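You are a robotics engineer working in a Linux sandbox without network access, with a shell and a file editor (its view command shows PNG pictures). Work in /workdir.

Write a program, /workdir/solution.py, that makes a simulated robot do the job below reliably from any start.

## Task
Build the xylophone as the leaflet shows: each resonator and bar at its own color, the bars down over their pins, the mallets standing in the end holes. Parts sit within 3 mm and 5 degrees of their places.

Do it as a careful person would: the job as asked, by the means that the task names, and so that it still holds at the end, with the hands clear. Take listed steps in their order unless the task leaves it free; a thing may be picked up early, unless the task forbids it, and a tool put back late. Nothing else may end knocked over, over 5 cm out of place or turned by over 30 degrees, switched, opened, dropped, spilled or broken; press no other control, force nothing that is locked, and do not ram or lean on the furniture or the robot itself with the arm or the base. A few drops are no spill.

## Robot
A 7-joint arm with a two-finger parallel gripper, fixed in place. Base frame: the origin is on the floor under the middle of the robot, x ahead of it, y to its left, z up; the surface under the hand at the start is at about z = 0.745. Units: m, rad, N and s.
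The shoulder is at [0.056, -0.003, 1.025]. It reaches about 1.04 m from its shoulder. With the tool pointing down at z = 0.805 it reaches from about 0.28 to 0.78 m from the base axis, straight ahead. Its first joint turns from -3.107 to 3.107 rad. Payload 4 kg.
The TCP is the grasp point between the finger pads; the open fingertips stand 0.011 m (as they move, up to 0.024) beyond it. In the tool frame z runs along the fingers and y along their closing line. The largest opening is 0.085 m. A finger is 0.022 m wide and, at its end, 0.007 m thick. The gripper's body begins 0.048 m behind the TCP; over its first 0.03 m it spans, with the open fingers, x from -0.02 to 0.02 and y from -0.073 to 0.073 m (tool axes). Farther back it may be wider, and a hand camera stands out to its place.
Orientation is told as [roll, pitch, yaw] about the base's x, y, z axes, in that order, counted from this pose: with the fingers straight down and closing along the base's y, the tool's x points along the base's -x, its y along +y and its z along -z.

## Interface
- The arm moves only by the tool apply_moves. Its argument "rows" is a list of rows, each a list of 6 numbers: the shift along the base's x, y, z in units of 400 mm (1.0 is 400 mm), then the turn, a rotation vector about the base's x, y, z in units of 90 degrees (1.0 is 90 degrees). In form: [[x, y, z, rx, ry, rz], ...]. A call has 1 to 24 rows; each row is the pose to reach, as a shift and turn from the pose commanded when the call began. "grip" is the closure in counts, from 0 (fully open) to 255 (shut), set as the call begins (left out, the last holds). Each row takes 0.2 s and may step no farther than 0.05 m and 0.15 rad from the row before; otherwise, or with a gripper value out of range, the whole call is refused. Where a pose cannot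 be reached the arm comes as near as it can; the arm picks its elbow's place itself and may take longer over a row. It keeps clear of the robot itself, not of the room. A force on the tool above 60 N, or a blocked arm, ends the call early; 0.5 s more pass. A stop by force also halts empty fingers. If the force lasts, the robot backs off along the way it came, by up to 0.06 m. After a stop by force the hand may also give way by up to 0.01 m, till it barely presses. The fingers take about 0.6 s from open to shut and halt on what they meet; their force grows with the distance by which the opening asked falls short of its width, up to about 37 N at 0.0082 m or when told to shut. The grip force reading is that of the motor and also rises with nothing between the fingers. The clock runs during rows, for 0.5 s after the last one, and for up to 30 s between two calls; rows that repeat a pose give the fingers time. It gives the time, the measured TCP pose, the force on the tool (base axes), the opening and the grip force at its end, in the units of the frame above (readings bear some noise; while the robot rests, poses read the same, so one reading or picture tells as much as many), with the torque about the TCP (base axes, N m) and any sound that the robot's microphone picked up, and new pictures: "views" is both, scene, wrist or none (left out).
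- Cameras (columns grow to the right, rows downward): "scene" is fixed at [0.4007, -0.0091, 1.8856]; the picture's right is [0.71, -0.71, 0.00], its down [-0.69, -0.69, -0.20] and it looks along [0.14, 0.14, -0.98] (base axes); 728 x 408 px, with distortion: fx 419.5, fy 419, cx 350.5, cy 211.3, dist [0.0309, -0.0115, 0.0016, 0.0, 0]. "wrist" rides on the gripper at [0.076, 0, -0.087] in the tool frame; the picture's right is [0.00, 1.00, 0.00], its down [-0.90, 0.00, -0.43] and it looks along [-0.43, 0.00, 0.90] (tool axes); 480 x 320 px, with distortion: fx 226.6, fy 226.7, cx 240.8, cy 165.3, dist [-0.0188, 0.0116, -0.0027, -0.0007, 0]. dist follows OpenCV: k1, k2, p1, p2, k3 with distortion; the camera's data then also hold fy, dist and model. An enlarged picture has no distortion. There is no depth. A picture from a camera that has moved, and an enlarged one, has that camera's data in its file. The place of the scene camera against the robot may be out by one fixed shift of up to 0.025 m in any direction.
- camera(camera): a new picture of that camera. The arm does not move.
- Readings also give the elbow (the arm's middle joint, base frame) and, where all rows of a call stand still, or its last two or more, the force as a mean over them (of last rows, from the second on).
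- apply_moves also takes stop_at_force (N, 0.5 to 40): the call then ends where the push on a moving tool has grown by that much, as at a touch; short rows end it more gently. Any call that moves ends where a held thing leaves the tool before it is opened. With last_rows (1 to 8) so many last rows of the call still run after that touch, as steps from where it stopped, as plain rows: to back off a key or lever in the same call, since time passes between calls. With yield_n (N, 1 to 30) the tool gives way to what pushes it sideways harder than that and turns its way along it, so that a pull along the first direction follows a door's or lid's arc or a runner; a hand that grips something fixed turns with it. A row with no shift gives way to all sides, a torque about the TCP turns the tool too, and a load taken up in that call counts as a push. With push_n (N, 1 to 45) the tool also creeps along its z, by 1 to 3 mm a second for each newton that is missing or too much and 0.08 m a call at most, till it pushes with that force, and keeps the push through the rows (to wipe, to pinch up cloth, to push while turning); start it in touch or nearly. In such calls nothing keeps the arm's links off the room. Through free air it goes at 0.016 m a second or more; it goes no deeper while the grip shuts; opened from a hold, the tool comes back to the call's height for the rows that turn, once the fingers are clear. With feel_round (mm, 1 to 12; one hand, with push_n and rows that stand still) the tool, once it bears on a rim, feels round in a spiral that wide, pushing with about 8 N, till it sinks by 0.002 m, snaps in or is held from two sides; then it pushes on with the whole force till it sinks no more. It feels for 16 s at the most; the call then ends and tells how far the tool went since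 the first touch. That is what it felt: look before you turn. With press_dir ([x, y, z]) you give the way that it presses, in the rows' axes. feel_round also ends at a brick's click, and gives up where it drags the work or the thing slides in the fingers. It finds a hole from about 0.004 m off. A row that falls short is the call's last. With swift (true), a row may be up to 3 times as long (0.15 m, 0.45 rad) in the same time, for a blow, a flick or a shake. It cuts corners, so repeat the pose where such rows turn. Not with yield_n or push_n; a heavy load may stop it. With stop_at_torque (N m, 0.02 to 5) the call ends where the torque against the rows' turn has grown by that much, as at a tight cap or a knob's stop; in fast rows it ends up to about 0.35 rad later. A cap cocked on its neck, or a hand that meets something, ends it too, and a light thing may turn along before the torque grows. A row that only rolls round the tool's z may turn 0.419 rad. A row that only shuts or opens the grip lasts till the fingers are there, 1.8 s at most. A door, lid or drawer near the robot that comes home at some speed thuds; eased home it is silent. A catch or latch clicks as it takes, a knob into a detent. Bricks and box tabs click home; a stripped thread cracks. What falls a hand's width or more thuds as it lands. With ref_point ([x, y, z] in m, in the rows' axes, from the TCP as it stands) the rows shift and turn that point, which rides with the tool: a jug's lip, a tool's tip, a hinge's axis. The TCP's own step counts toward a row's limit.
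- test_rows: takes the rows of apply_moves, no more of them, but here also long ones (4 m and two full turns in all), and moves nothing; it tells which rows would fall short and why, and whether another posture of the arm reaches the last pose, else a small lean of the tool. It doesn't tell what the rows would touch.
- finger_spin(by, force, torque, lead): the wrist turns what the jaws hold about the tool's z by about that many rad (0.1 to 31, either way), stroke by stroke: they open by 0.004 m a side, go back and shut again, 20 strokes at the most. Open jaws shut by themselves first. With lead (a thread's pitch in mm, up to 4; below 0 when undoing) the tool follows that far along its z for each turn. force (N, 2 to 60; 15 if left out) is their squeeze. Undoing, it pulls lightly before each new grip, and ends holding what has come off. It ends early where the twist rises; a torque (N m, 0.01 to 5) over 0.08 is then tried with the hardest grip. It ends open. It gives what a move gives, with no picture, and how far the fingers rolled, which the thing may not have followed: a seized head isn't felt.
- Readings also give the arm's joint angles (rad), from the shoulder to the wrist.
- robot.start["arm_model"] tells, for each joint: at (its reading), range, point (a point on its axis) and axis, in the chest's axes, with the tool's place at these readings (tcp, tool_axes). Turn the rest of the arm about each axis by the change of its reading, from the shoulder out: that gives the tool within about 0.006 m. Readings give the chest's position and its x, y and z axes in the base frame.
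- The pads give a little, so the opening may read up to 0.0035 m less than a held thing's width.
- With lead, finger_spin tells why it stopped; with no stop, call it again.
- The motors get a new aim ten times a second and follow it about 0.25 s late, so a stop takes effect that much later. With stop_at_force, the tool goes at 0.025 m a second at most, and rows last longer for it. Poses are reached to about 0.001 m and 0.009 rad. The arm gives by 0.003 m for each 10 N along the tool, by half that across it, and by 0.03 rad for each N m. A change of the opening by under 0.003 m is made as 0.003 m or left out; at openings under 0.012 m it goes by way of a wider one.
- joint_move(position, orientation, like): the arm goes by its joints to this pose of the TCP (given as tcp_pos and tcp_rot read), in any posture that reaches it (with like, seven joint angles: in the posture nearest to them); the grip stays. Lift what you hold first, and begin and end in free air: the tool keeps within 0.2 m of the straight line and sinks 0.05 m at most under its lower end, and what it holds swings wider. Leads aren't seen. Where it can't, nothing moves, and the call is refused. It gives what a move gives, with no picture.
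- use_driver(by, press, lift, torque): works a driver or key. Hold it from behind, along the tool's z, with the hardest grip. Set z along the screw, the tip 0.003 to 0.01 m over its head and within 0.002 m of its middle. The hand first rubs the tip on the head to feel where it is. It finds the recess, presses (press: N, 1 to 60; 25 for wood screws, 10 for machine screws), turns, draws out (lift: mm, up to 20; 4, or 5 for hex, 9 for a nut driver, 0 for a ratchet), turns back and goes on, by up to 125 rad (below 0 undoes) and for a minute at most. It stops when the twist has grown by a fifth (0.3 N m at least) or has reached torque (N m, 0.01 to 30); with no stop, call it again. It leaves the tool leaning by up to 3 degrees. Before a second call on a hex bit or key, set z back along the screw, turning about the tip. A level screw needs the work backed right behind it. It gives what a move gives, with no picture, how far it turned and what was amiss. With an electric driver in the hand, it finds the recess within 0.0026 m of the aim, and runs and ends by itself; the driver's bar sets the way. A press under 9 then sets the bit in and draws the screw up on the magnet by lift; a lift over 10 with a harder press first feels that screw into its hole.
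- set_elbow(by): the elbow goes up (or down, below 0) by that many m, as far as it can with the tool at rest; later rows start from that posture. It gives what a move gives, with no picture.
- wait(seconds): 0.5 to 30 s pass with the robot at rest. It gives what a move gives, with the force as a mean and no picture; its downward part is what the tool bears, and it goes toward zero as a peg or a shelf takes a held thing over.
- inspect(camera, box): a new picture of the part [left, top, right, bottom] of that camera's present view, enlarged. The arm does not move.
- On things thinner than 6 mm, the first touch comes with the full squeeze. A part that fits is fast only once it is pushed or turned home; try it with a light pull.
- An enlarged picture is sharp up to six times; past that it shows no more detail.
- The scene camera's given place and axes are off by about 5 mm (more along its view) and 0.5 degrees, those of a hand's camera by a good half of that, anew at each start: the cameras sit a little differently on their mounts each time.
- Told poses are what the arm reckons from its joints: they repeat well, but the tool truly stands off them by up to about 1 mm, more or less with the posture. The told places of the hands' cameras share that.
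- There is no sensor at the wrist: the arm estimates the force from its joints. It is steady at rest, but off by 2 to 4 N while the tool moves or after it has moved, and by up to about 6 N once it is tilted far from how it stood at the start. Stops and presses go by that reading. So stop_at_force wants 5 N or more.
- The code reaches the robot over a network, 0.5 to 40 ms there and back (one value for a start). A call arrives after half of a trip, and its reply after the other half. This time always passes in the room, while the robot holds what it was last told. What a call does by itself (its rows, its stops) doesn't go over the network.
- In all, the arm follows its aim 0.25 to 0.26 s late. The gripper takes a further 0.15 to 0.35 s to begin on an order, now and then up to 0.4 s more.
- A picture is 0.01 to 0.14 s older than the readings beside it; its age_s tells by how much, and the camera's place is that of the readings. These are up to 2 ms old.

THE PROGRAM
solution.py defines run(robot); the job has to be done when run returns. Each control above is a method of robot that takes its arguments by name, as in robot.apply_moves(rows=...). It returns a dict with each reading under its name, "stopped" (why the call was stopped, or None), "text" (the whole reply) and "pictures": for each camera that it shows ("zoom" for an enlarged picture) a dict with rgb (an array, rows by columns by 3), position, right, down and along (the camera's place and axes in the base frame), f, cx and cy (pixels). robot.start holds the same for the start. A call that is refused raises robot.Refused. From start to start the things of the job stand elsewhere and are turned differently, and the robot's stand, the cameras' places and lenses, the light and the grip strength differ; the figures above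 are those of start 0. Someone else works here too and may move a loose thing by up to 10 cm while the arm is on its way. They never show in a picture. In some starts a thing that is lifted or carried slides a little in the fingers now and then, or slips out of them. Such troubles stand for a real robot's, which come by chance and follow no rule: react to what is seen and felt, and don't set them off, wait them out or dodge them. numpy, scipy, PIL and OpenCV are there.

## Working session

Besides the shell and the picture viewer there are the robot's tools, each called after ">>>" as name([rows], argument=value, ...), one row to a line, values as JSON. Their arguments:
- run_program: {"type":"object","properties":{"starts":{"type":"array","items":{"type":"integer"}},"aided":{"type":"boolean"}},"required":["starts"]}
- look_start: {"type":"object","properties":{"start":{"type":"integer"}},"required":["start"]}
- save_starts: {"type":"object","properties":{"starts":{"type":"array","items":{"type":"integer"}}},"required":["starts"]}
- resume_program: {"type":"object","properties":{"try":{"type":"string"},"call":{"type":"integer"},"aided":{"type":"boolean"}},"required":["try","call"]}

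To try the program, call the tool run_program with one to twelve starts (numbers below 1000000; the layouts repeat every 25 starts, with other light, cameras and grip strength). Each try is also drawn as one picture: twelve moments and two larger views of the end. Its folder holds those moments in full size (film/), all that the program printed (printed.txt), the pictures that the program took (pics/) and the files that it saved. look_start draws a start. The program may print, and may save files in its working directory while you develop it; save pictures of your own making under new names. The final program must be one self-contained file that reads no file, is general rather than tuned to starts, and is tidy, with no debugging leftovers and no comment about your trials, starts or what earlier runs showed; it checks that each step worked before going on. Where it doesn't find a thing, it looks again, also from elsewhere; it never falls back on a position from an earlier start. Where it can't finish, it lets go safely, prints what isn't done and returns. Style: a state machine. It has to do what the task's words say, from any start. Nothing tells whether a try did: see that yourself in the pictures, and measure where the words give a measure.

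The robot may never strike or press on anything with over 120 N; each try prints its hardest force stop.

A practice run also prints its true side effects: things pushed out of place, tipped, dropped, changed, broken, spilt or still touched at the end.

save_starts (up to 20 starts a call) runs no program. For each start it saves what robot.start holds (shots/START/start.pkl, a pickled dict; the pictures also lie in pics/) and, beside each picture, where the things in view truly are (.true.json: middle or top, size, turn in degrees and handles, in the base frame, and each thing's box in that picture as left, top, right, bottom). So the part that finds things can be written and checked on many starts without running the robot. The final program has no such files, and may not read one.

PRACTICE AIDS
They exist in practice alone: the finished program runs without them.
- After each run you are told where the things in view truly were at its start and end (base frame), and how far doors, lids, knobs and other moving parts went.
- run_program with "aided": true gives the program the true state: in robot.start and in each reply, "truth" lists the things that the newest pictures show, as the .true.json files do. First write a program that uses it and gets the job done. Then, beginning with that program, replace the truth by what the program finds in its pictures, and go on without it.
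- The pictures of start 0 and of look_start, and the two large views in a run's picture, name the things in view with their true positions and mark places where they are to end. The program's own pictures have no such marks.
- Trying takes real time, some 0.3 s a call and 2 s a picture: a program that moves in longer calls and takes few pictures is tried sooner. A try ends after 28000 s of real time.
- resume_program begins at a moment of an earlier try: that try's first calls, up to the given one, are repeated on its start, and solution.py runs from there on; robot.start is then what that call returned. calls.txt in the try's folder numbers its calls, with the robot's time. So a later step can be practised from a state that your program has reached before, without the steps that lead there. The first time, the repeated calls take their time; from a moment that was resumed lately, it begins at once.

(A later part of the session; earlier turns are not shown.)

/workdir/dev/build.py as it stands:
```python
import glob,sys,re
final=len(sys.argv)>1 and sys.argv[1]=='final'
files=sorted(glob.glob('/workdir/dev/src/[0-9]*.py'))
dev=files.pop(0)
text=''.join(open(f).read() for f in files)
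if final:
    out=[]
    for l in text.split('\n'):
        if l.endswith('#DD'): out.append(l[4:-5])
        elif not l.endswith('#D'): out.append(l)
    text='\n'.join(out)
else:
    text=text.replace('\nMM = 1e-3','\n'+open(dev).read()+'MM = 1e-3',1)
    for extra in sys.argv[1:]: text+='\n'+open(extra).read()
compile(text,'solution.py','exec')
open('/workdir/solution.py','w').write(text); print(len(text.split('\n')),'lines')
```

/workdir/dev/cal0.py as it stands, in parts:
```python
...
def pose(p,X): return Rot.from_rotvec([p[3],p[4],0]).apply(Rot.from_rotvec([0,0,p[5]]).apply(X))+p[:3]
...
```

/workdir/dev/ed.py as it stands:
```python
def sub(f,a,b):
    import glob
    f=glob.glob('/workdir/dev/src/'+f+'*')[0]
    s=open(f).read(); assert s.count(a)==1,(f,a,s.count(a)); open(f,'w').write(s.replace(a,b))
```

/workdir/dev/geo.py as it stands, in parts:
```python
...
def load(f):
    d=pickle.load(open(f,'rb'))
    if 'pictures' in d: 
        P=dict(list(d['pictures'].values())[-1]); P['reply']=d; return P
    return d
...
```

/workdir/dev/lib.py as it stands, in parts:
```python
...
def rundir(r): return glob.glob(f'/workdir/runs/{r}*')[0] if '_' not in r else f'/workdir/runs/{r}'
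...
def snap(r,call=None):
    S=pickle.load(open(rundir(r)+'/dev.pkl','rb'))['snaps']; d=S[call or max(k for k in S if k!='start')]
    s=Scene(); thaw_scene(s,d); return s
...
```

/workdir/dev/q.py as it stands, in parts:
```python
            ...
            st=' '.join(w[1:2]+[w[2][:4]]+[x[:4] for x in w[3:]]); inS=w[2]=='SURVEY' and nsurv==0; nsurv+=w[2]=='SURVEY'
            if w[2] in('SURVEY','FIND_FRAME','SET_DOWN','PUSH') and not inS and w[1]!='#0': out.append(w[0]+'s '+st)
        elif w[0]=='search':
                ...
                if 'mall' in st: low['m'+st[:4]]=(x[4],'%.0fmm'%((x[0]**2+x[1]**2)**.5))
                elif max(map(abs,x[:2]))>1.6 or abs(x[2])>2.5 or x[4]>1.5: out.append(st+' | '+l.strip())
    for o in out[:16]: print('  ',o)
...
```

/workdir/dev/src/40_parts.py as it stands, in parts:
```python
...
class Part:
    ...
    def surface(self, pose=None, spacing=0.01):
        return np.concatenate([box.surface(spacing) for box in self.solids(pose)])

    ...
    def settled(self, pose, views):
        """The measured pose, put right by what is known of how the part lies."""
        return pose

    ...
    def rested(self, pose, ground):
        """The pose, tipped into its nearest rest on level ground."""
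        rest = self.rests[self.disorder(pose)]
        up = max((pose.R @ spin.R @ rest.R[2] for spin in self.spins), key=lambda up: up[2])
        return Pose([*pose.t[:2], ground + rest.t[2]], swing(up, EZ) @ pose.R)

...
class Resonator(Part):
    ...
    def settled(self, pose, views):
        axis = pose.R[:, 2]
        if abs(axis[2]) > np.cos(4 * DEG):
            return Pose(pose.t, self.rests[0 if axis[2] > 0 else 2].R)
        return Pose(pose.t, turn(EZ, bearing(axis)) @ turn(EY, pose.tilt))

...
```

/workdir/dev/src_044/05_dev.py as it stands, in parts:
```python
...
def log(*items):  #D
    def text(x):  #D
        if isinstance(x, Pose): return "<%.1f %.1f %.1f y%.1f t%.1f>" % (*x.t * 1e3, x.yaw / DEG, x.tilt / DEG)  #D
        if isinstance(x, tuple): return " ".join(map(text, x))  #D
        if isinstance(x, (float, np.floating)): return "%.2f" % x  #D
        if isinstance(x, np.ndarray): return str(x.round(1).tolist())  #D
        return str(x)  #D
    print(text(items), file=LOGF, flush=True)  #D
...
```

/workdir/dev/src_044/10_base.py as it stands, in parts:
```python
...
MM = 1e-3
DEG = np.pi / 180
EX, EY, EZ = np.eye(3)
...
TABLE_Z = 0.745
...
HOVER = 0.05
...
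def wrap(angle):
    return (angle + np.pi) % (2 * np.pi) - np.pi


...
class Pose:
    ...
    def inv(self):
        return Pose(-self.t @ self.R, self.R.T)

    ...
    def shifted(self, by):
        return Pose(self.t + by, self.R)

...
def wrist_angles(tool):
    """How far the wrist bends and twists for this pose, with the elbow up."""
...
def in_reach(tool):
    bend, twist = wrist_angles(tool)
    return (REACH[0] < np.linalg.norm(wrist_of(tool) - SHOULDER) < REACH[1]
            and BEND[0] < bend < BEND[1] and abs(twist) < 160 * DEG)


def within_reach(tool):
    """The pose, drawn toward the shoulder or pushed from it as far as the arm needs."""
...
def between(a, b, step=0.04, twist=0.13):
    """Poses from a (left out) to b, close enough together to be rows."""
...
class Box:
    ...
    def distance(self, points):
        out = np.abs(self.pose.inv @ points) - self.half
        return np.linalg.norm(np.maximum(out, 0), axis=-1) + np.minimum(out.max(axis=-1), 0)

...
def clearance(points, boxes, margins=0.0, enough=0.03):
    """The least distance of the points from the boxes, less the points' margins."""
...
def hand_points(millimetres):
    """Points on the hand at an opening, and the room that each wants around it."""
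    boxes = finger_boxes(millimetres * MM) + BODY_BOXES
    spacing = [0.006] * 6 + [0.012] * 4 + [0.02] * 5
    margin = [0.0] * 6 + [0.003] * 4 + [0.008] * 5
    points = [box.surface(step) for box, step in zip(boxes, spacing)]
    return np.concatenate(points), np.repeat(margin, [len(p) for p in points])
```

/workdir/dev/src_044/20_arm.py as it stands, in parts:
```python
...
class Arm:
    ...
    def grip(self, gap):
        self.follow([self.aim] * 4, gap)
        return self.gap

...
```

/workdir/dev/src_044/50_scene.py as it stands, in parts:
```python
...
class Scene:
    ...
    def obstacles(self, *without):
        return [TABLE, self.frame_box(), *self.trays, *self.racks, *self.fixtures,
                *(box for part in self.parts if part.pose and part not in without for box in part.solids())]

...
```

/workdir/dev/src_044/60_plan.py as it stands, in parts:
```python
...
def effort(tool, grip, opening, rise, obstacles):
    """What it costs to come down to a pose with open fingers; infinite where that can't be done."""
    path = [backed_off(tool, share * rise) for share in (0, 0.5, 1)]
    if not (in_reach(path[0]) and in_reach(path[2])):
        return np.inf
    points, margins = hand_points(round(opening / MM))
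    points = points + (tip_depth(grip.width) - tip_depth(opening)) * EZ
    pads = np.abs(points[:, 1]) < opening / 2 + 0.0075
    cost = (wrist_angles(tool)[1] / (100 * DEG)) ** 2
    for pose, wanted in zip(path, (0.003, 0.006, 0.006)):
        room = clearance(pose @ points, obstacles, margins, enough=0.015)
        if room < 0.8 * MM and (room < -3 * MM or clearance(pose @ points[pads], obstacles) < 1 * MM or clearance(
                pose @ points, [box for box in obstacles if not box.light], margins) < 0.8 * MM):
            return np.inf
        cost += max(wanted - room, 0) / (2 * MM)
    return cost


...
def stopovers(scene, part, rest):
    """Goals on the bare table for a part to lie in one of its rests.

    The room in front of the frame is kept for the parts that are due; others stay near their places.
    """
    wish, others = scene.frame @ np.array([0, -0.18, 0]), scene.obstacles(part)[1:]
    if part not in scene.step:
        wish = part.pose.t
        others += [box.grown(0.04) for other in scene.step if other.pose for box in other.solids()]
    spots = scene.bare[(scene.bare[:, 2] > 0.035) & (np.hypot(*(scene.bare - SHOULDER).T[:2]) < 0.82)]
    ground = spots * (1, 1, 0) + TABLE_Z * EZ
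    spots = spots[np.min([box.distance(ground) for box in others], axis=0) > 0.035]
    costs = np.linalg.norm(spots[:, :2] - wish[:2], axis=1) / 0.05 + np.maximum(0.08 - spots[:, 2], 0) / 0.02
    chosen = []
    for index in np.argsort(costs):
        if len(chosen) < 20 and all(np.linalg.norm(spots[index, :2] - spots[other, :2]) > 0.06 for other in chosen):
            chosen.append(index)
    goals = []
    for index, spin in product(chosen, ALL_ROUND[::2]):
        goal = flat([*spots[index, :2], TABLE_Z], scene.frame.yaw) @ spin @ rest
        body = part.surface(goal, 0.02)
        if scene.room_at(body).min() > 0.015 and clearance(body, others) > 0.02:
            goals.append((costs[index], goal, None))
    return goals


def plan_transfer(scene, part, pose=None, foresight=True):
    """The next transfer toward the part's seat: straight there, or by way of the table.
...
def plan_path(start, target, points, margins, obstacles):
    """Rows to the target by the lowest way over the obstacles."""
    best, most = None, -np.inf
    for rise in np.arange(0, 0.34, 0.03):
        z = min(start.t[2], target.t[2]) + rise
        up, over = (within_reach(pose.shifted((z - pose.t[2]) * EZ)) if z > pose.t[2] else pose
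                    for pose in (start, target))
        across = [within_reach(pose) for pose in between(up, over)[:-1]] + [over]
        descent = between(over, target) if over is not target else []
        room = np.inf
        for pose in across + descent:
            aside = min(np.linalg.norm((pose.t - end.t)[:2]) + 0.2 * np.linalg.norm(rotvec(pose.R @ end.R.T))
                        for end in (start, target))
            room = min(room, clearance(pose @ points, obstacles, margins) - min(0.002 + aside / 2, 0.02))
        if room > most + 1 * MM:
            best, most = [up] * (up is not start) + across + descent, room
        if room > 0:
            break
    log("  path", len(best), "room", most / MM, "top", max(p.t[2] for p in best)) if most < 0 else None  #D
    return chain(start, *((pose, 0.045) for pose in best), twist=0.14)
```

```bash
cd /workdir/dev && Q=1 python3 - <<'EOF'
from lib import *
s=snap('044_start199',241)
part=[p for p in s.parts if isinstance(p,Rail) and not p.seat][0]
part.pose=part.rested(part.pose,TABLE_Z)
tr=plan_transfer(s,part)
tool=part.pose@tr.spin@tr.grip.pose
held=tool.inv@(part.pose@tr.spin)
start=within_reach(tool.shifted(HOVER*EZ)); target=(tr.goal@tr.grip.slant).shifted(HOVER/2*EZ)@held.inv
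pts,m=hand_points(44); load=part.surface(held,.012); n=len(pts); pts=np.vstack([pts,load]); m=np.r_[m,np.zeros(len(load))]
ob=s.obstacles(part)
print(np.array(wrist_angles(target))/DEG, tr.cost)
for rise in np.arange(0,.34,.03):
    z=min(start.t[2],target.t[2])+rise
    up,over=(within_reach(p.shifted((z-p.t[2])*EZ)) if z>p.t[2] else p for p in (start,target))
    ac=[within_reach(p) for p in between(up,over)[:-1]]+[over]
    c=[(clearance(p@pts,[b],m),i,j) for i,p in enumerate(ac) for j,b in enumerate(ob[:8])]
    v,i,j=min(c); k=(ob[j].distance(ac[i]@pts)-m).argmin()
    print('%.2f'%z,'%.1f'%(v/MM),i,len(ac),'obst',j,ob[j].pose.t,'pt',pts[k],k<n, 'over',over.t)
EOF
```

```text
[ 68.03 155.79] 8.599439012996383
0.81 -86.6 43 57 obst 0 [0.   0.   0.37] pt [-0.03  0.17  0.04] False over [0.41 0.07 0.81]
0.84 -59.7 43 57 obst 0 [0.   0.   0.37] pt [-0.03  0.17  0.04] False over [0.41 0.08 0.84]
0.87 -29.7 43 57 obst 0 [0.   0.   0.37] pt [-0.03  0.17  0.04] False over [0.42 0.08 0.87]
0.90 0.3 43 57 obst 0 [0.   0.   0.37] pt [-0.03  0.17  0.04] False over [0.42 0.09 0.9 ]
0.93 30.0 0 16 obst 0 [0.   0.   0.37] pt [-0.03 -0.17  0.04] False over [0.42 0.09 0.93]
0.96 30.0 0 16 obst 0 [0.   0.   0.37] pt [-0.03 -0.17  0.04] False over [0.42 0.09 0.96]
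0.99 30.0 0 16 obst 0 [0.   0.   0.37] pt [-0.03 -0.17  0.04] False over [0.41 0.08 0.99]
1.02 30.0 0 16 obst 0 [0.   0.   0.37] pt [-0.03 -0.17  0.04] False over [0.41 0.07 1.02]
1.05 30.0 0 16 obst 0 [0.   0.   0.37] pt [-0.03 -0.17  0.04] False over [0.41 0.07 1.05]
1.08 30.0 0 16 obst 0 [0.   0.   0.37] pt [-0.03 -0.17  0.04] False over [0.41 0.07 1.08]
1.11 30.0 0 16 obst 0 [0.   0.   0.37] pt [-0.03 -0.17  0.04] False over [0.41 0.07 1.11]
1.14 30.0 0 16 obst 0 [0.   0.   0.37] pt [-0.03 -0.17  0.04] False over [0.41 0.07 1.14]
```

```bash
cd /workdir/dev && python3 - <<'EOF'
from ed import sub
sub('60','''    if not (in_reach(path[0]) and in_reach(path[2])):
        return np.inf
''','''    twist, twist_above = (wrist_angles(pose)[1] for pose in (tool, tool.shifted(0.15 * EZ)))
    if not (in_reach(path[0]) and in_reach(path[2])) or abs(twist + wrap(twist_above - twist)) > 170 * DEG:
        return np.inf
''')
sub('60','cost = (wrist_angles(tool)[1] / (100 * DEG)) ** 2','cost = (twist / (100 * DEG)) ** 2')
EOF
Q=1 python3 - <<'EOF'
from lib import *
S=pickle.load(open(rundir('044_start199')+'/dev.pkl','rb'))['snaps']; print([k for k in S if k!='start' and 180<k<245])
def go(s,part):
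  for n in range(4):
    t=time.time(); tr=plan_transfer(s,part)
    if not tr: print('none'); return
    tool=part.pose@tr.spin@tr.grip.pose; held=tool.inv@(part.pose@tr.spin)
    start=within_reach(tool.shifted(HOVER*EZ)); target=(tr.goal@tr.grip.slant).shifted(HOVER/2*EZ)@held.inv
    pts,m=hand_points(44); load=part.surface(held,.012); pts=np.vstack([pts,load]); m=np.r_[m,np.zeros(len(load))]; ob=s.obstacles(part)
    P=plan_path(start,target,pts,m,ob)
    print('%.1fs cost %.1f'%(time.time()-t,tr.cost),'seat' if tr.seat else (tr.goal.t,round(tr.goal.yaw/DEG),round(tr.goal.tilt/DEG)),'lean',round(180-tool.tilt/DEG),round(180-target.tilt/DEG),'twist',np.round(np.array([wrist_angles(p)[1] for p in (tool,target)])/DEG),len(P),'room %.0f'%(min(clearance(p@pts,ob,m) for p in P[2:-2])/MM))
    if tr.seat: return
    part.pose=part.settled(tr.goal,[])
for k in ([k for k in S if k!='start' and 180<k<195][-1],205,241):
    s=snap('044_start199',k); part=[p for p in s.parts if isinstance(p,Rail) and not p.seat][0]; part.pose=part.rested(part.pose,TABLE_Z); print(k,part.pose.t); go(s,part)
EOF
```

```text
[189, 205, 211, 217, 223, 229, 235, 241]
189 [ 0.64 -0.42  0.75]
none
205 [0.37 0.09 0.75]
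none
241 [0.32 0.07 0.75]
none
```

```bash
cd /workdir/dev && cat > railtest.py <<'EOF'
from lib import *
def go(s,part):
  for n in range(4):
    t=time.time(); tr=plan_transfer(s,part)
    if not tr: print('  none %.1fs'%(time.time()-t)); return
    tool=part.pose@tr.spin@tr.grip.pose; held=tool.inv@(part.pose@tr.spin)
    start=within_reach(tool.shifted(HOVER*EZ)); target=(tr.goal@tr.grip.slant).shifted(HOVER/2*EZ)@held.inv
    pts,m=hand_points(44); load=part.surface(held,.012); pts=np.vstack([pts,load]); m=np.r_[m,np.zeros(len(load))]; ob=s.obstacles(part)
    P=plan_path(start,target,pts,m,ob)
    print('  %.1fs cost %.1f'%(time.time()-t,tr.cost),'seat' if tr.seat else (tr.goal.t,round(tr.goal.yaw/DEG),round(tr.goal.tilt/DEG)),'lean',round(180-tool.tilt/DEG),round(180-target.tilt/DEG),'twist',np.round(np.array([wrist_angles(p)[1] for p in (tool,target)])/DEG),len(P),'room %.0f'%(min(clearance(p@pts,ob,m) for p in P[2:-2])/MM))
    if tr.seat: return
    part.pose=part.settled(tr.goal,[])
if __name__=='__main__':
  for k in (189,205,241):
    s=snap('044_start199',k); part=[p for p in s.parts if isinstance(p,Rail) and not p.seat][0]; part.pose=part.rested(part.pose,TABLE_Z); print(k,part.pose.t); go(s,part)
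EOF
sed -i 's/len(chosen) < 20 and/len(chosen) < 60 and/' src/60_plan.py; Q=1 python3 railtest.py; Q=1 python3 - <<'EOF'
from lib import *
s=snap('044_start199',205); part=[p for p in s.parts if isinstance(p,Rail) and not p.seat][0]
G=stopovers(s,part,part.rests[0]); print(len(G))
from collections import defaultdict
d=defaultdict(list)
for c,g,_ in G: d[tuple(g.t[:2].round(2))].append(round(g.yaw/DEG))
for k,v in d.items(): print(k,v)
print(pickle.load(open('/workdir/shots/0/start.pkl','rb'))['arm_model'])
EOF
```

```text
189 [ 0.64 -0.42  0.75]
  0.8s cost 20.7 (array([ 0.81, -0.13,  0.76]), 116, 0) lean 20 70 twist [-39. 128.] 33 room 12
  0.1s cost 3.5 seat lean 15 15 twist [108.  57.] 12 room 25
205 [0.37 0.09 0.75]
  0.9s cost 19.3 (array([ 0.82, -0.25,  0.76]), 116, 0) lean 20 70 twist [ -6. 125.] 28 room 30
  0.1s cost 3.7 seat lean 15 15 twist [119.  57.] 17 room 27
241 [0.32 0.07 0.75]
  1.0s cost 17.5 (array([ 0.82, -0.25,  0.76]), 116, 0) lean 32 58 twist [ -7. 118.] 29 room 7
  0.1s cost 3.7 seat lean 15 15 twist [119.  57.] 17 room 27
58
(np.float64(0.42), np.float64(0.06)) [-94, -64, 56, 86, 116, -124]
(np.float64(0.41), np.float64(0.0)) [-64, 116]
(np.float64(0.42), np.float64(0.12)) [56, -124]
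(np.float64(0.37), np.float64(0.09)) [-94, 86]
(np.float64(0.47), np.float64(0.02)) [-94, 86]
(np.float64(0.48), np.float64(0.1)) [-94, 86]
(np.float64(0.35), np.float64(0.03)) [-94, 86]
(np.float64(0.74), np.float64(-0.1)) [-94, 86]
(np.float64(0.8), np.float64(-0.07)) [-64, 116]
(np.float64(0.76), np.float64(-0.17)) [-94, 86]
(np.float64(0.81), np.float64(-0.13)) [-94, -64, 56, 86, 116, -124]
(np.float64(0.76), np.float64(-0.23)) [-64, 116]
(np.float64(0.87), np.float64(-0.01)) [-34, 146]
(np.float64(0.86), np.float64(-0.08)) [-64, -34, 116, 146]
(np.float64(0.82), np.float64(-0.19)) [-94, -64, 56, 86, 116, -124]
(np.float64(0.82), np.float64(-0.25)) [-64, 116]
(np.float64(0.51), np.float64(-0.52)) [-34, -4, 146, 176]
(np.float64(0.57), np.float64(-0.51)) [-4, 176]
(np.float64(0.46), np.float64(-0.56)) [-64, -34, 116, 146]
(np.float64(0.61), np.float64(-0.56)) [26, -154]
{'at': [-0.91385, 0.33877, -1.66365, 1.45718, 0.34034, 1.70955, 2.43508], 'range': [[-3.05433, 3.05433], [-2.19911, 2.19911], [-3.05433, 3.05433], [0.03491, 2.53073], [-3.05433, 3.05433], [-2.04204, 2.04204], [-3.05433, 3.05433]], 'point': [[0.06, 0.0, -0.1284], [0.0557, -0.0033, 0.0], [0.0934, -0.0625, 0.1984], [0.132, -0.1135, 0.399], [0.2849, 0.0249, 0.4297], [0.3646, 0.0931, 0.4443], [0.3643, 0.0932, 0.2768]], 'axis': [[0.0, 0.0, 1.0], [0.7919, 0.6107, 0.0], [-0.203, 0.2632, -0.9432], [-0.6469, 0.6871, 0.3309], [-0.7534, -0.6431, -0.1375], [-0.6493, 0.7606, 0.0003], [0.0009, 0.0003, 1.0]], 'slides': [False, False, False, False, False, False, False], 'tcp': [0.3642, 0.0932, 0.1348], 'tool_axes': [[-1.0, -0.0001, 0.0009], [-0.0001, 1.0, -0.0003], [-0.0009, -0.0003, -1.0]]}
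```

```bash
cd /workdir/dev && cp src_044/60_plan.py src/60_plan.py && python3 - <<'EOF'
from ed import sub
sub('60','len(chosen) < 20 and','len(chosen) < 40 and')
sub('60','''    """Rows to the target by the lowest way over the obstacles."""
    best, most = None, -np.inf
    for rise in np.arange(0, 0.34, 0.03):
''','''    """Rows to the target by the lowest way over the obstacles, arched where no level one will do."""
    best, most = None, -np.inf
    for arch, rise in product((0, 0.08), np.arange(0, 0.34, 0.03)):
''')
sub('60','''        across = [within_reach(pose) for pose in between(up, over)[:-1]] + [over]
''','''        across = between(up, over)
        across[:-1] = [within_reach(pose.shifted(arch * np.sin(np.pi * index / len(across)) * EZ))
                       for index, pose in enumerate(across[:-1], 1)]
''')
EOF
Q=1 python3 railtest.py; python3 build.py
```

```text
189 [ 0.64 -0.42  0.75]
  0.6s cost 20.7 (array([ 0.81, -0.13,  0.76]), 116, 0) lean 20 70 twist [-39. 128.] 33 room 12
  0.1s cost 3.5 seat lean 15 15 twist [108.  57.] 12 room 25
205 [0.37 0.09 0.75]
  0.9s cost 8.6 (array([0.42, 0.06, 0.76]), 56, 0) lean 20 70 twist [ -9. 156.] 62 room 19
  0.0s cost 1.7 seat lean 0 0 twist [39. 72.] 7 room 25
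241 [0.32 0.07 0.75]
  0.9s cost 8.6 (array([0.42, 0.06, 0.76]), 56, 0) lean 20 70 twist [ -8. 156.] 62 room 19
  0.0s cost 1.7 seat lean 0 0 twist [39. 72.] 7 room 25
2377 lines
```

>>> run_program(starts=[224,182,119,160,111,114])

```text
start 224: the program ran to its end; ended at 992 s after 560 calls; force stops 0; side effects: none; picture: runs/045_start224/film.png
truly, at the start (base frame, m): xylophone frame middle [0.603, 0.047, 0.793], turned -94.0 degrees; red resonator middle [0.487, -0.259, 0.795], turned -91.0 degrees; red xylophone bar middle [0.478, 0.401, 0.761], turned 2.0 degrees; orange resonator middle [0.43, -0.202, 0.791], turned -91.0 degrees; orange xylophone bar middle [0.604, 0.397, 0.761], turned 2.0 degrees; yellow resonator middle [0.545, -0.26, 0.787], turned -91.0 degrees; yellow xylophone bar middle [0.352, 0.389, 0.761], turned 2.0 degrees; green resonator middle [0.372, -0.2, 0.785], turned -91.0 degrees; green xylophone bar middle [0.562, 0.404, 0.761], turned 2.0 degrees; teal resonator middle [0.429, -0.258, 0.781], turned -91.0 degrees; teal xylophone bar middle [0.436, 0.392, 0.761], turned 2.0 degrees; blue resonator middle [0.546, -0.204, 0.778], turned -91.0 degrees; blue xylophone bar middle [0.646, 0.407, 0.761], turned 2.0 degrees; purple resonator middle [0.384, -0.367, 0.776], turned -91.0 degrees; purple xylophone bar middle [0.52, 0.394, 0.761], turned 2.0 degrees; pink resonator middle [0.488, -0.203, 0.774], turned -91.0 degrees
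truly, at the end (base frame, m): xylophone frame middle [0.603, 0.047, 0.793], turned -94.0 degrees; red xylophone bar middle [0.615, 0.187, 0.853], turned -94.0 degrees; orange xylophone bar middle [0.612, 0.146, 0.853], turned -95.0 degrees; yellow resonator middle [0.608, 0.106, 0.809], turned 9.0 degrees; yellow xylophone bar middle [0.608, 0.107, 0.853], turned -95.0 degrees; green resonator middle [0.605, 0.067, 0.811], turned -6.0 degrees; green xylophone bar middle [0.605, 0.067, 0.853], turned -95.0 degrees; teal resonator middle [0.602, 0.027, 0.815], turned -6.0 degrees; teal xylophone bar middle [0.602, 0.027, 0.853], turned -95.0 degrees; blue resonator middle [0.599, -0.012, 0.818], turned -88.0 degrees; blue xylophone bar middle [0.599, -0.012, 0.853], turned -94.0 degrees; purple resonator middle [0.596, -0.052, 0.82], turned -109.0 degrees; purple xylophone bar middle [0.595, -0.052, 0.853], turned -95.0 degrees; pink resonator middle [0.593, -0.093, 0.821], turned -6.0 degrees; pink xylophone bar middle [0.593, -0.092, 0.853], turned -95.0 degrees; pin rail middle [0.645, 0.044, 0.848], turned 86.0 degrees
The xylophone is built.

start 182: the program ran to its end; ended at 711 s after 412 calls; force stops 0; side effects: none; picture: runs/045_start182/film.png
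truly, at the start (base frame, m): xylophone frame middle [0.604, -0.002, 0.793], turned -82.0 degrees; red resonator middle [0.536, -0.313, 0.795], turned -90.0 degrees; red xylophone bar middle [0.527, 0.343, 0.761], turned -4.0 degrees; orange resonator middle [0.472, -0.206, 0.781], turned -16.0 degrees; orange xylophone bar middle [0.653, 0.327, 0.761], turned -4.0 degrees; yellow resonator middle [0.637, -0.311, 0.787], turned 2.0 degrees; yellow xylophone bar middle [0.401, 0.343, 0.761], turned -4.0 degrees; green resonator middle [0.42, -0.257, 0.785], turned -90.0 degrees; green xylophone bar middle [0.611, 0.338, 0.761], turned -4.0 degrees; teal resonator middle [0.478, -0.313, 0.781], turned -90.0 degrees; teal xylophone bar middle [0.485, 0.338, 0.761], turned -4.0 degrees; blue resonator middle [0.594, -0.257, 0.778], turned -90.0 degrees; blue xylophone bar middle [0.695, 0.333, 0.761], turned -4.0 degrees; purple resonator middle [0.42, -0.313, 0.776], turned -90.0 degrees; purple xylophone bar middle [0.569, 0.333, 0.761], turned -4.0 degrees; pink resonator middle [0.536, -0.257, 0.774], turned -90.0 degrees
truly, at the end (base frame, m): xylophone frame middle [0.604, -0.002, 0.793], turned -82.0 degrees; red resonator middle [0.585, 0.136, 0.801], turned -52.0 degrees; red xylophone bar middle [0.584, 0.136, 0.853], turned -82.0 degrees; orange resonator middle [0.59, 0.097, 0.805], turned 82.0 degrees; orange xylophone bar middle [0.589, 0.096, 0.853], turned -81.0 degrees; yellow resonator middle [0.596, 0.057, 0.809], turned 129.0 degrees; yellow xylophone bar middle [0.595, 0.057, 0.853], turned -81.0 degrees; green resonator middle [0.601, 0.017, 0.811], turned -112.0 degrees; green xylophone bar middle [0.602, 0.018, 0.853], turned -81.0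 degrees; teal resonator middle [0.608, -0.022, 0.815], turned -112.0 degrees; teal xylophone bar middle [0.607, -0.023, 0.853], turned -82.0 degrees; blue resonator middle [0.613, -0.062, 0.818], turned 158.0 degrees; blue xylophone bar middle [0.613, -0.062, 0.853], turned -81.0 degrees; purple resonator middle [0.618, -0.101, 0.82], turned -96.0 degrees; purple xylophone bar middle [0.618, -0.101, 0.853], turned -81.0 degrees; pink resonator middle [0.624, -0.141, 0.821], turned 7.0 degrees
The xylophone is built.

start 119: the program ran to its end; ended at 665 s after 389 calls; force stops 0; side effects: none; picture: runs/045_start119/film.png
truly, at the start (base frame, m): xylophone frame middle [0.582, -0.058, 0.793], turned -89.0 degrees; red resonator middle [0.486, -0.363, 0.795], turned -90.0 degrees; red xylophone bar middle [0.483, 0.279, 0.761], turned 0.0 degrees; orange resonator middle [0.428, -0.307, 0.791], turned -90.0 degrees; orange xylophone bar middle [0.609, 0.271, 0.761], turned 0.0 degrees; yellow resonator middle [0.544, -0.363, 0.787], turned -90.0 degrees; yellow xylophone bar middle [0.357, 0.271, 0.761], turned 0.0 degrees; green resonator middle [0.37, -0.307, 0.785], turned -90.0 degrees; green xylophone bar middle [0.567, 0.279, 0.761], turned 0.0 degrees; teal resonator middle [0.428, -0.363, 0.781], turned -90.0 degrees; teal xylophone bar middle [0.441, 0.271, 0.761], turned 0.0 degrees; blue resonator middle [0.544, -0.307, 0.778], turned -90.0 degrees; blue xylophone bar middle [0.651, 0.279, 0.761], turned 0.0 degrees; purple resonator middle [0.37, -0.363, 0.776], turned -90.0 degrees; purple xylophone bar middle [0.525, 0.271, 0.761], turned 0.0 degrees; pink resonator middle [0.475, -0.254, 0.764], turned 154.0 degrees
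truly, at the end (base frame, m): xylophone frame middle [0.582, -0.058, 0.793], turned -89.0 degrees; red resonator middle [0.581, 0.082, 0.801], turned -29.0 degrees; red xylophone bar middle [0.58, 0.082, 0.853], turned -89.0 degrees; orange xylophone bar middle [0.581, 0.041, 0.853], turned -89.0 degrees; yellow resonator middle [0.582, 0.002, 0.809], turned -104.0 degrees; yellow xylophone bar middle [0.581, 0.001, 0.853], turned -89.0 degrees; green resonator middle [0.582, -0.039, 0.811], turned -104.0 degrees; green xylophone bar middle [0.582, -0.038, 0.853], turned -89.0 degrees; teal resonator middle [0.583, -0.079, 0.815], turned -104.0 degrees; teal xylophone bar middle [0.582, -0.078, 0.853], turned -89.0 degrees; blue resonator middle [0.583, -0.119, 0.818], turned 158.0 degrees; blue xylophone bar middle [0.584, -0.119, 0.853], turned -89.0 degrees; purple resonator middle [0.584, -0.158, 0.82], turned -103.0 degrees; purple xylophone bar middle [0.583, -0.158, 0.853], turned -89.0 degrees; pink resonator middle [0.584, -0.198, 0.821], turned -130.0 degrees; pink xylophone bar middle [0.584, -0.199, 0.853], turned -89.0 degrees
The xylophone is built.

start 160: the program ran to its end; ended at 697 s after 410 calls; force stops 0; side effects: none; picture: runs/045_start160/film.png
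truly, at the start (base frame, m): xylophone frame middle [0.625, -0.1, 0.793], turned -90.0 degrees; red resonator middle [0.537, -0.419, 0.795], turned -87.0 degrees; red xylophone bar middle [0.534, 0.239, 0.761], turned 0.0 degrees; orange resonator middle [0.476, -0.366, 0.791], turned -87.0 degrees; orange xylophone bar middle [0.66, 0.231, 0.761], turned 0.0 degrees; yellow resonator middle [0.638, -0.425, 0.787], turned -179.0 degrees; yellow xylophone bar middle [0.408, 0.231, 0.761], turned 0.0 degrees; green resonator middle [0.418, -0.37, 0.785], turned -87.0 degrees; green xylophone bar middle [0.618, 0.239, 0.761], turned 0.0 degrees; teal resonator middle [0.479, -0.422, 0.781], turned -87.0 degrees; teal xylophone bar middle [0.492, 0.231, 0.761], turned 0.0 degrees; blue resonator middle [0.592, -0.36, 0.778], turned -87.0 degrees; blue xylophone bar middle [0.715, 0.18, 0.761], turned -14.0 degrees; purple resonator middle [0.421, -0.426, 0.776], turned -87.0 degrees; purple xylophone bar middle [0.576, 0.231, 0.761], turned 0.0 degrees; pink resonator middle [0.534, -0.363, 0.774], turned -87.0 degrees
truly, at the end (base frame, m): xylophone frame middle [0.625, -0.1, 0.793], turned -90.0 degrees; red resonator middle [0.625, 0.039, 0.801], turned -42.0 degrees; red xylophone bar middle [0.626, 0.039, 0.853], turned -90.0 degrees; orange resonator middle [0.626, 0.0, 0.805], turned 18.0 degrees; orange xylophone bar middle [0.625, -0.001, 0.853], turned -90.0 degrees; yellow resonator middle [0.626, -0.04, 0.809], turned -74.0 degrees; yellow xylophone bar middle [0.625, -0.041, 0.853], turned -90.0 degrees; green resonator middle [0.625, -0.081, 0.811], turned -101.0 degrees; green xylophone bar middle [0.625, -0.081, 0.853], turned -90.0 degrees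; teal resonator middle [0.626, -0.12, 0.815], turned -101.0 degrees; teal xylophone bar middle [0.625, -0.121, 0.853], turned -90.0 degrees; blue resonator middle [0.625, -0.16, 0.818], turned -26.0 degrees; blue xylophone bar middle [0.626, -0.16, 0.853], turned -90.0 degrees; purple resonator middle [0.624, -0.2, 0.82], turned -102.0 degrees; purple xylophone bar middle [0.625, -0.201, 0.853], turned -90.0 degrees; pink resonator middle [0.626, -0.24, 0.821], turned -147.0 degrees
The xylophone is built.

start 111: the program ran to its end; ended at 824 s after 476 calls; force stops 0; side effects: none; picture: runs/045_start111/film.png
truly, at the start (base frame, m): xylophone frame middle [0.595, -0.052, 0.793], turned -90.0 degrees; red resonator middle [0.487, -0.37, 0.795], turned -90.0 degrees; red xylophone bar middle [0.483, 0.295, 0.761], turned -3.0 degrees; orange resonator middle [0.466, -0.259, 0.781], turned 34.0 degrees; orange xylophone bar middle [0.608, 0.281, 0.761], turned -3.0 degrees; yellow resonator middle [0.545, -0.369, 0.787], turned -90.0 degrees; yellow xylophone bar middle [0.357, 0.294, 0.761], turned -3.0 degrees; green resonator middle [0.37, -0.314, 0.785], turned -90.0 degrees; green xylophone bar middle [0.567, 0.291, 0.761], turned -3.0 degrees; teal resonator middle [0.429, -0.37, 0.781], turned -90.0 degrees; teal xylophone bar middle [0.441, 0.29, 0.761], turned -3.0 degrees; blue resonator middle [0.544, -0.313, 0.778], turned -90.0 degrees; blue xylophone bar middle [0.651, 0.286, 0.761], turned -3.0 degrees; purple resonator middle [0.371, -0.37, 0.776], turned -90.0 degrees; purple xylophone bar middle [0.524, 0.285, 0.761], turned -3.0 degrees; pink resonator middle [0.486, -0.314, 0.774], turned -90.0 degrees
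truly, at the end (base frame, m): xylophone frame middle [0.595, -0.052, 0.793], turned -90.0 degrees; red xylophone bar middle [0.595, 0.087, 0.853], turned -90.0 degrees; orange resonator middle [0.595, 0.048, 0.805], turned 124.0 degrees; orange xylophone bar middle [0.595, 0.048, 0.853], turned -90.0 degrees; yellow resonator middle [0.595, 0.008, 0.809], turned 16.0 degrees; yellow xylophone bar middle [0.595, 0.007, 0.853], turned -90.0 degrees; green resonator middle [0.595, -0.032, 0.811], turned -104.0 degrees; green xylophone bar middle [0.596, -0.033, 0.853], turned -90.0 degrees; teal resonator middle [0.596, -0.072, 0.815], turned -104.0 degrees; teal xylophone bar middle [0.596, -0.073, 0.853], turned -90.0 degrees; blue resonator middle [0.596, -0.112, 0.818], turned 150.0 degrees; blue xylophone bar middle [0.596, -0.112, 0.853], turned -90.0 degrees; purple resonator middle [0.596, -0.152, 0.82], turned -104.0 degrees; purple xylophone bar middle [0.596, -0.153, 0.853], turned -90.0 degrees; pink resonator middle [0.597, -0.192, 0.821], turned 0.0 degrees; pink xylophone bar middle [0.597, -0.192, 0.853], turned -90.0 degrees
The xylophone is built.

start 114: the program ran to its end; ended at 752 s after 443 calls; force stops 0; side effects: none; picture: runs/045_start114/film.png
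truly, at the start (base frame, m): xylophone frame middle [0.575, -0.1, 0.793], turned -90.0 degrees; red resonator middle [0.486, -0.413, 0.795], turned -90.0 degrees; red xylophone bar middle [0.484, 0.239, 0.761], turned 0.0 degrees; orange resonator middle [0.428, -0.357, 0.791], turned -90.0 degrees; orange xylophone bar middle [0.61, 0.231, 0.761], turned 0.0 degrees; yellow resonator middle [0.544, -0.413, 0.787], turned -90.0 degrees; yellow xylophone bar middle [0.358, 0.231, 0.761], turned 0.0 degrees; green resonator middle [0.37, -0.357, 0.785], turned -90.0 degrees; green xylophone bar middle [0.568, 0.239, 0.761], turned 0.0 degrees; teal resonator middle [0.428, -0.413, 0.781], turned -90.0 degrees; teal xylophone bar middle [0.442, 0.231, 0.761], turned 0.0 degrees; blue resonator middle [0.544, -0.357, 0.778], turned -90.0 degrees; blue xylophone bar middle [0.665, 0.18, 0.761], turned 175.0 degrees; purple resonator middle [0.37, -0.413, 0.776], turned -90.0 degrees; purple xylophone bar middle [0.526, 0.231, 0.761], turned 0.0 degrees; pink resonator middle [0.47, -0.305, 0.764], turned 6.0 degrees
truly, at the end (base frame, m): xylophone frame middle [0.575, -0.1, 0.793], turned -90.0 degrees; red resonator middle [0.575, 0.039, 0.801], turned -45.0 degrees; red xylophone bar middle [0.575, 0.04, 0.853], turned -90.0 degrees; orange xylophone bar middle [0.576, 0.0, 0.853], turned -90.0 degrees; yellow resonator middle [0.576, -0.04, 0.809], turned -104.0 degrees; yellow xylophone bar middle [0.575, -0.04, 0.853], turned -90.0 degrees; green resonator middle [0.576, -0.08, 0.811], turned -105.0 degrees; green xylophone bar middle [0.576, -0.081, 0.853], turned -90.0 degrees; teal resonator middle [0.575, -0.12, 0.815], turned -98.0 degrees; teal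 xylophone bar middle [0.575, -0.12, 0.853], turned -90.0 degrees; blue resonator middle [0.576, -0.161, 0.818], turned 0.0 degrees; blue xylophone bar middle [0.576, -0.16, 0.853], turned -90.0 degrees; purple resonator middle [0.575, -0.201, 0.82], turned -91.0 degrees; purple xylophone bar middle [0.576, -0.2, 0.853], turned -89.0 degrees; pink resonator middle [0.575, -0.24, 0.821], turned -83.0 degrees; pink xylophone bar middle [0.575, -0.24, 0.853], turned -90.0 degrees
The xylophone is built.
```

```bash
cd /workdir/dev && rm -rf src_045 && cp -r src src_045 && sed -i "s/if 'mall' in st: low\['m'+st\[:4\]\]=.*/if 'mall' in st: pass/; s/elif max(map(abs,x\[:2\]))>1.6 or abs(x\[2\])>2.5/elif max(map(abs,x[:2]))>2.2 or abs(x[2])>3/; s/('SURVEY','FIND_FRAME','SET_DOWN','PUSH')/('SURVEY','FIND_FRAME','SET_DOWN','DRAG')/" q.py && cat > m.sh <<'EOF'
for d in /workdir/runs/$1*; do echo $(basename $d) $(grep -E "^  lean|TRUE_UP|MOUNT mallet" $d/log.txt | awk '/MOUNT/{printf " |"} /lean/{printf " %.1f",$NF}'); done
EOF
python3 q.py 045; bash m.sh 045
```

```text
== 045_start111 The xylophone is built.
   #228 MOUN oran bar | held 0.94 68 [-0.3, 0.1, 2.7] [-0.1, -0.1, 0.2]
   #275 PICK teal bar | stop force [-0.4, 0.3, 0.2] [-0.0, 0.2, 5.4] 
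   #275 PICK teal bar | SETBACK teal bar the fingers met something on their way down
     search teal bar 0.97 205 0.97 <472.5 254.1 761.6 y88.0 t0.4>
   #342 MOUN pink bar | stop topped in row 17: the held thing left the tool; the commanded pose  [-1.3, 1.1, 0.5] [-0.1, -0.0, 1.6] 
   #342 MOUN pink bar | SETBACK pink bar the arm was stopped on its way
     search pink bar 0.89 184 0.89 <584.8 -182.7 859.5 y179.4 t90.5>
   636s #364 SET_ pink bar
   #364 SET_ pink bar | SETBACK pink bar the part is not in the fingers as it was
   #367 RECO pink bar | stop force [1.5, -0.8, -0.9] [0.1, -0.4, 9.1] 
     search pink bar 0.94 224 0.70 <414.7 -51.1 808.0 y-77.7 t90.0>
   681s #390 SET_ pink bar
   low: aside 0.72 (#132) above 0.57 (#337) frame 0.65 (#468) held 0.36 (#364) check 0.85 (#96)
== 045_start114 The xylophone is built.
   #300 MOUN blue bar | stop topped in row 5: the held thing left the tool; the commanded pose i [0.9, 1.4, 1.9] [74.0, 282.1, 4.3] 
   #300 MOUN blue bar | SETBACK blue bar the arm was stopped on its way
     search blue bar 0.88 212 0.88 <662.9 168.1 761.2 y89.9 t3.1>
   low: aside 0.77 (#81) above 0.57 (#348) frame 0.75 (#409) held 0.84 (#57) check 0.85 (#435)
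== 045_start119 The xylophone is built.
   #183 LOCA pin rail | doubt mallet 0.31 54 <-8.9 -0.5 -0.1 y-0.0 t2.6>
   low: aside 0.72 (#132) above 0.57 (#290) frame 0.78 (#359) held 0.8 (#58) check 0.84 (#200)
== 045_start160 The xylophone is built.
   #72 MOUN yell reso | stop force [1.0, -1.0, -0.2] [0.5, -0.1, 47.4] 
   low: aside 0.72 (#138) above 0.57 (#329) frame 0.7 (#361) held 0.83 (#303) check 0.86 (#207)
== 045_start182 The xylophone is built.
   #200 MOUN pin rail | stop force [-0.9, -0.5, 1.1] [0.1, -0.3, 3.0] 
   low: aside 0.75 (#169) above 0.57 (#316) frame 0.59 (#364) held 0.81 (#57) check 0.84 (#208)
== 045_start224 The xylophone is built.
   #140 MOUN purp reso | stop force [0.1, 0.8, -2.6] [0.4, -0.1, 26.7] 
   #199 PICK pin rail | stop topped in row 6: the held thing left the tool; the commanded pose i [-1.5, -0.9, -1.4] [0.1, -0.7, -0.6] 
   #199 PICK pin rail | SETBACK pin rail the arm was stopped on its way
     search pin rail 0.91 374 0.91 <655.2 -411.3 754.3 y178.6 t90.7>
   #222 PICK pin rail | stop topped in row 6: the held thing left the tool; the commanded pose i [-0.8, 0.6, -0.9] [-0.1, 0.3, -2.8] 
   #222 PICK pin rail | SETBACK pin rail the arm was stopped on its way
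     search pin rail 0.94 374 0.94 <667.4 -413.3 753.4 y1.2 t92.7>
   459s #248 SET_ pin rail
   #263 PICK pin rail | stop topped in row 3: the held thing left the tool; the commanded pose i [-1.1, 0.5, -1.0] [0.8, -0.8, -40.7] 
   #263 PICK pin rail | SETBACK pin rail the arm was stopped on its way
     search pin rail 0.91 375 0.91 <424.0 62.6 754.2 y55.5 t88.8>
   536s #289 SET_ pin rail
   #358 MOUN yell bar | held 0.93 68 [0.1, -0.0, 3.3] [0.4, -0.1, 0.1]
   #392 MOUN teal bar | stop topped in row 13: the held thing left the tool; the commanded pose  [-0.8, 0.3, -1.8] [-35.6, 77.2, 2.5] 
   #392 MOUN teal bar | SETBACK teal bar the arm was stopped on its way
     search teal bar 0.95 234 0.95 <542.2 154.6 867.8 y38.5 t6.6>
   low: aside 0.65 (#216) above 0.73 (#37) frame 0.65 (#545) held 0.73 (#248) check 0.91 (#132)
045_start111 | 2.0 | 9.2 6.6 4.8 2.9
045_start114 | 9.6 6.3 8.4 1.2 | 8.7 4.1 9.5 2.5
045_start119 | 1.4 | 9.1 3.3
045_start160 | 5.3 7.6 3.5 | 8.9 5.4 4.0
045_start182 | 6.6 4.7 5.3 8.2 0.9 | 1.4
045_start224 | 5.5 6.2 5.3 4.4 7.1 2.5 | 8.2 4.8 3.8
```

```bash
cd /workdir/dev && wc -l src/*.py && cat build.py && diff -r src src_045 && echo same
```

```text
    52 src/05_dev.py
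   294 src/10_base.py
   391 src/15_vision.py
   142 src/20_arm.py
    66 src/30_frame.py
   501 src/40_parts.py
   184 src/50_scene.py
   216 src/60_plan.py
   530 src/70_build.py
  2376 total
import glob,sys,re
final=len(sys.argv)>1 and sys.argv[1]=='final'
files=sorted(glob.glob('/workdir/dev/src/[0-9]*.py'))
dev=files.pop(0)
text=''.join(open(f).read() for f in files)
if final:
    out=[]
    for l in text.split('\n'):
        if l.endswith('#DD'): out.append(l[4:-5])
        elif not l.endswith('#D'): out.append(l)
    text='\n'.join(out)
else:
    text=text.replace('\nMM = 1e-3','\n'+open(dev).read()+'MM = 1e-3',1)
    for extra in sys.argv[1:]: text+='\n'+open(extra).read()
compile(text,'solution.py','exec')
open('/workdir/solution.py','w').write(text); print(len(text.split('\n')),'lines')
same
```

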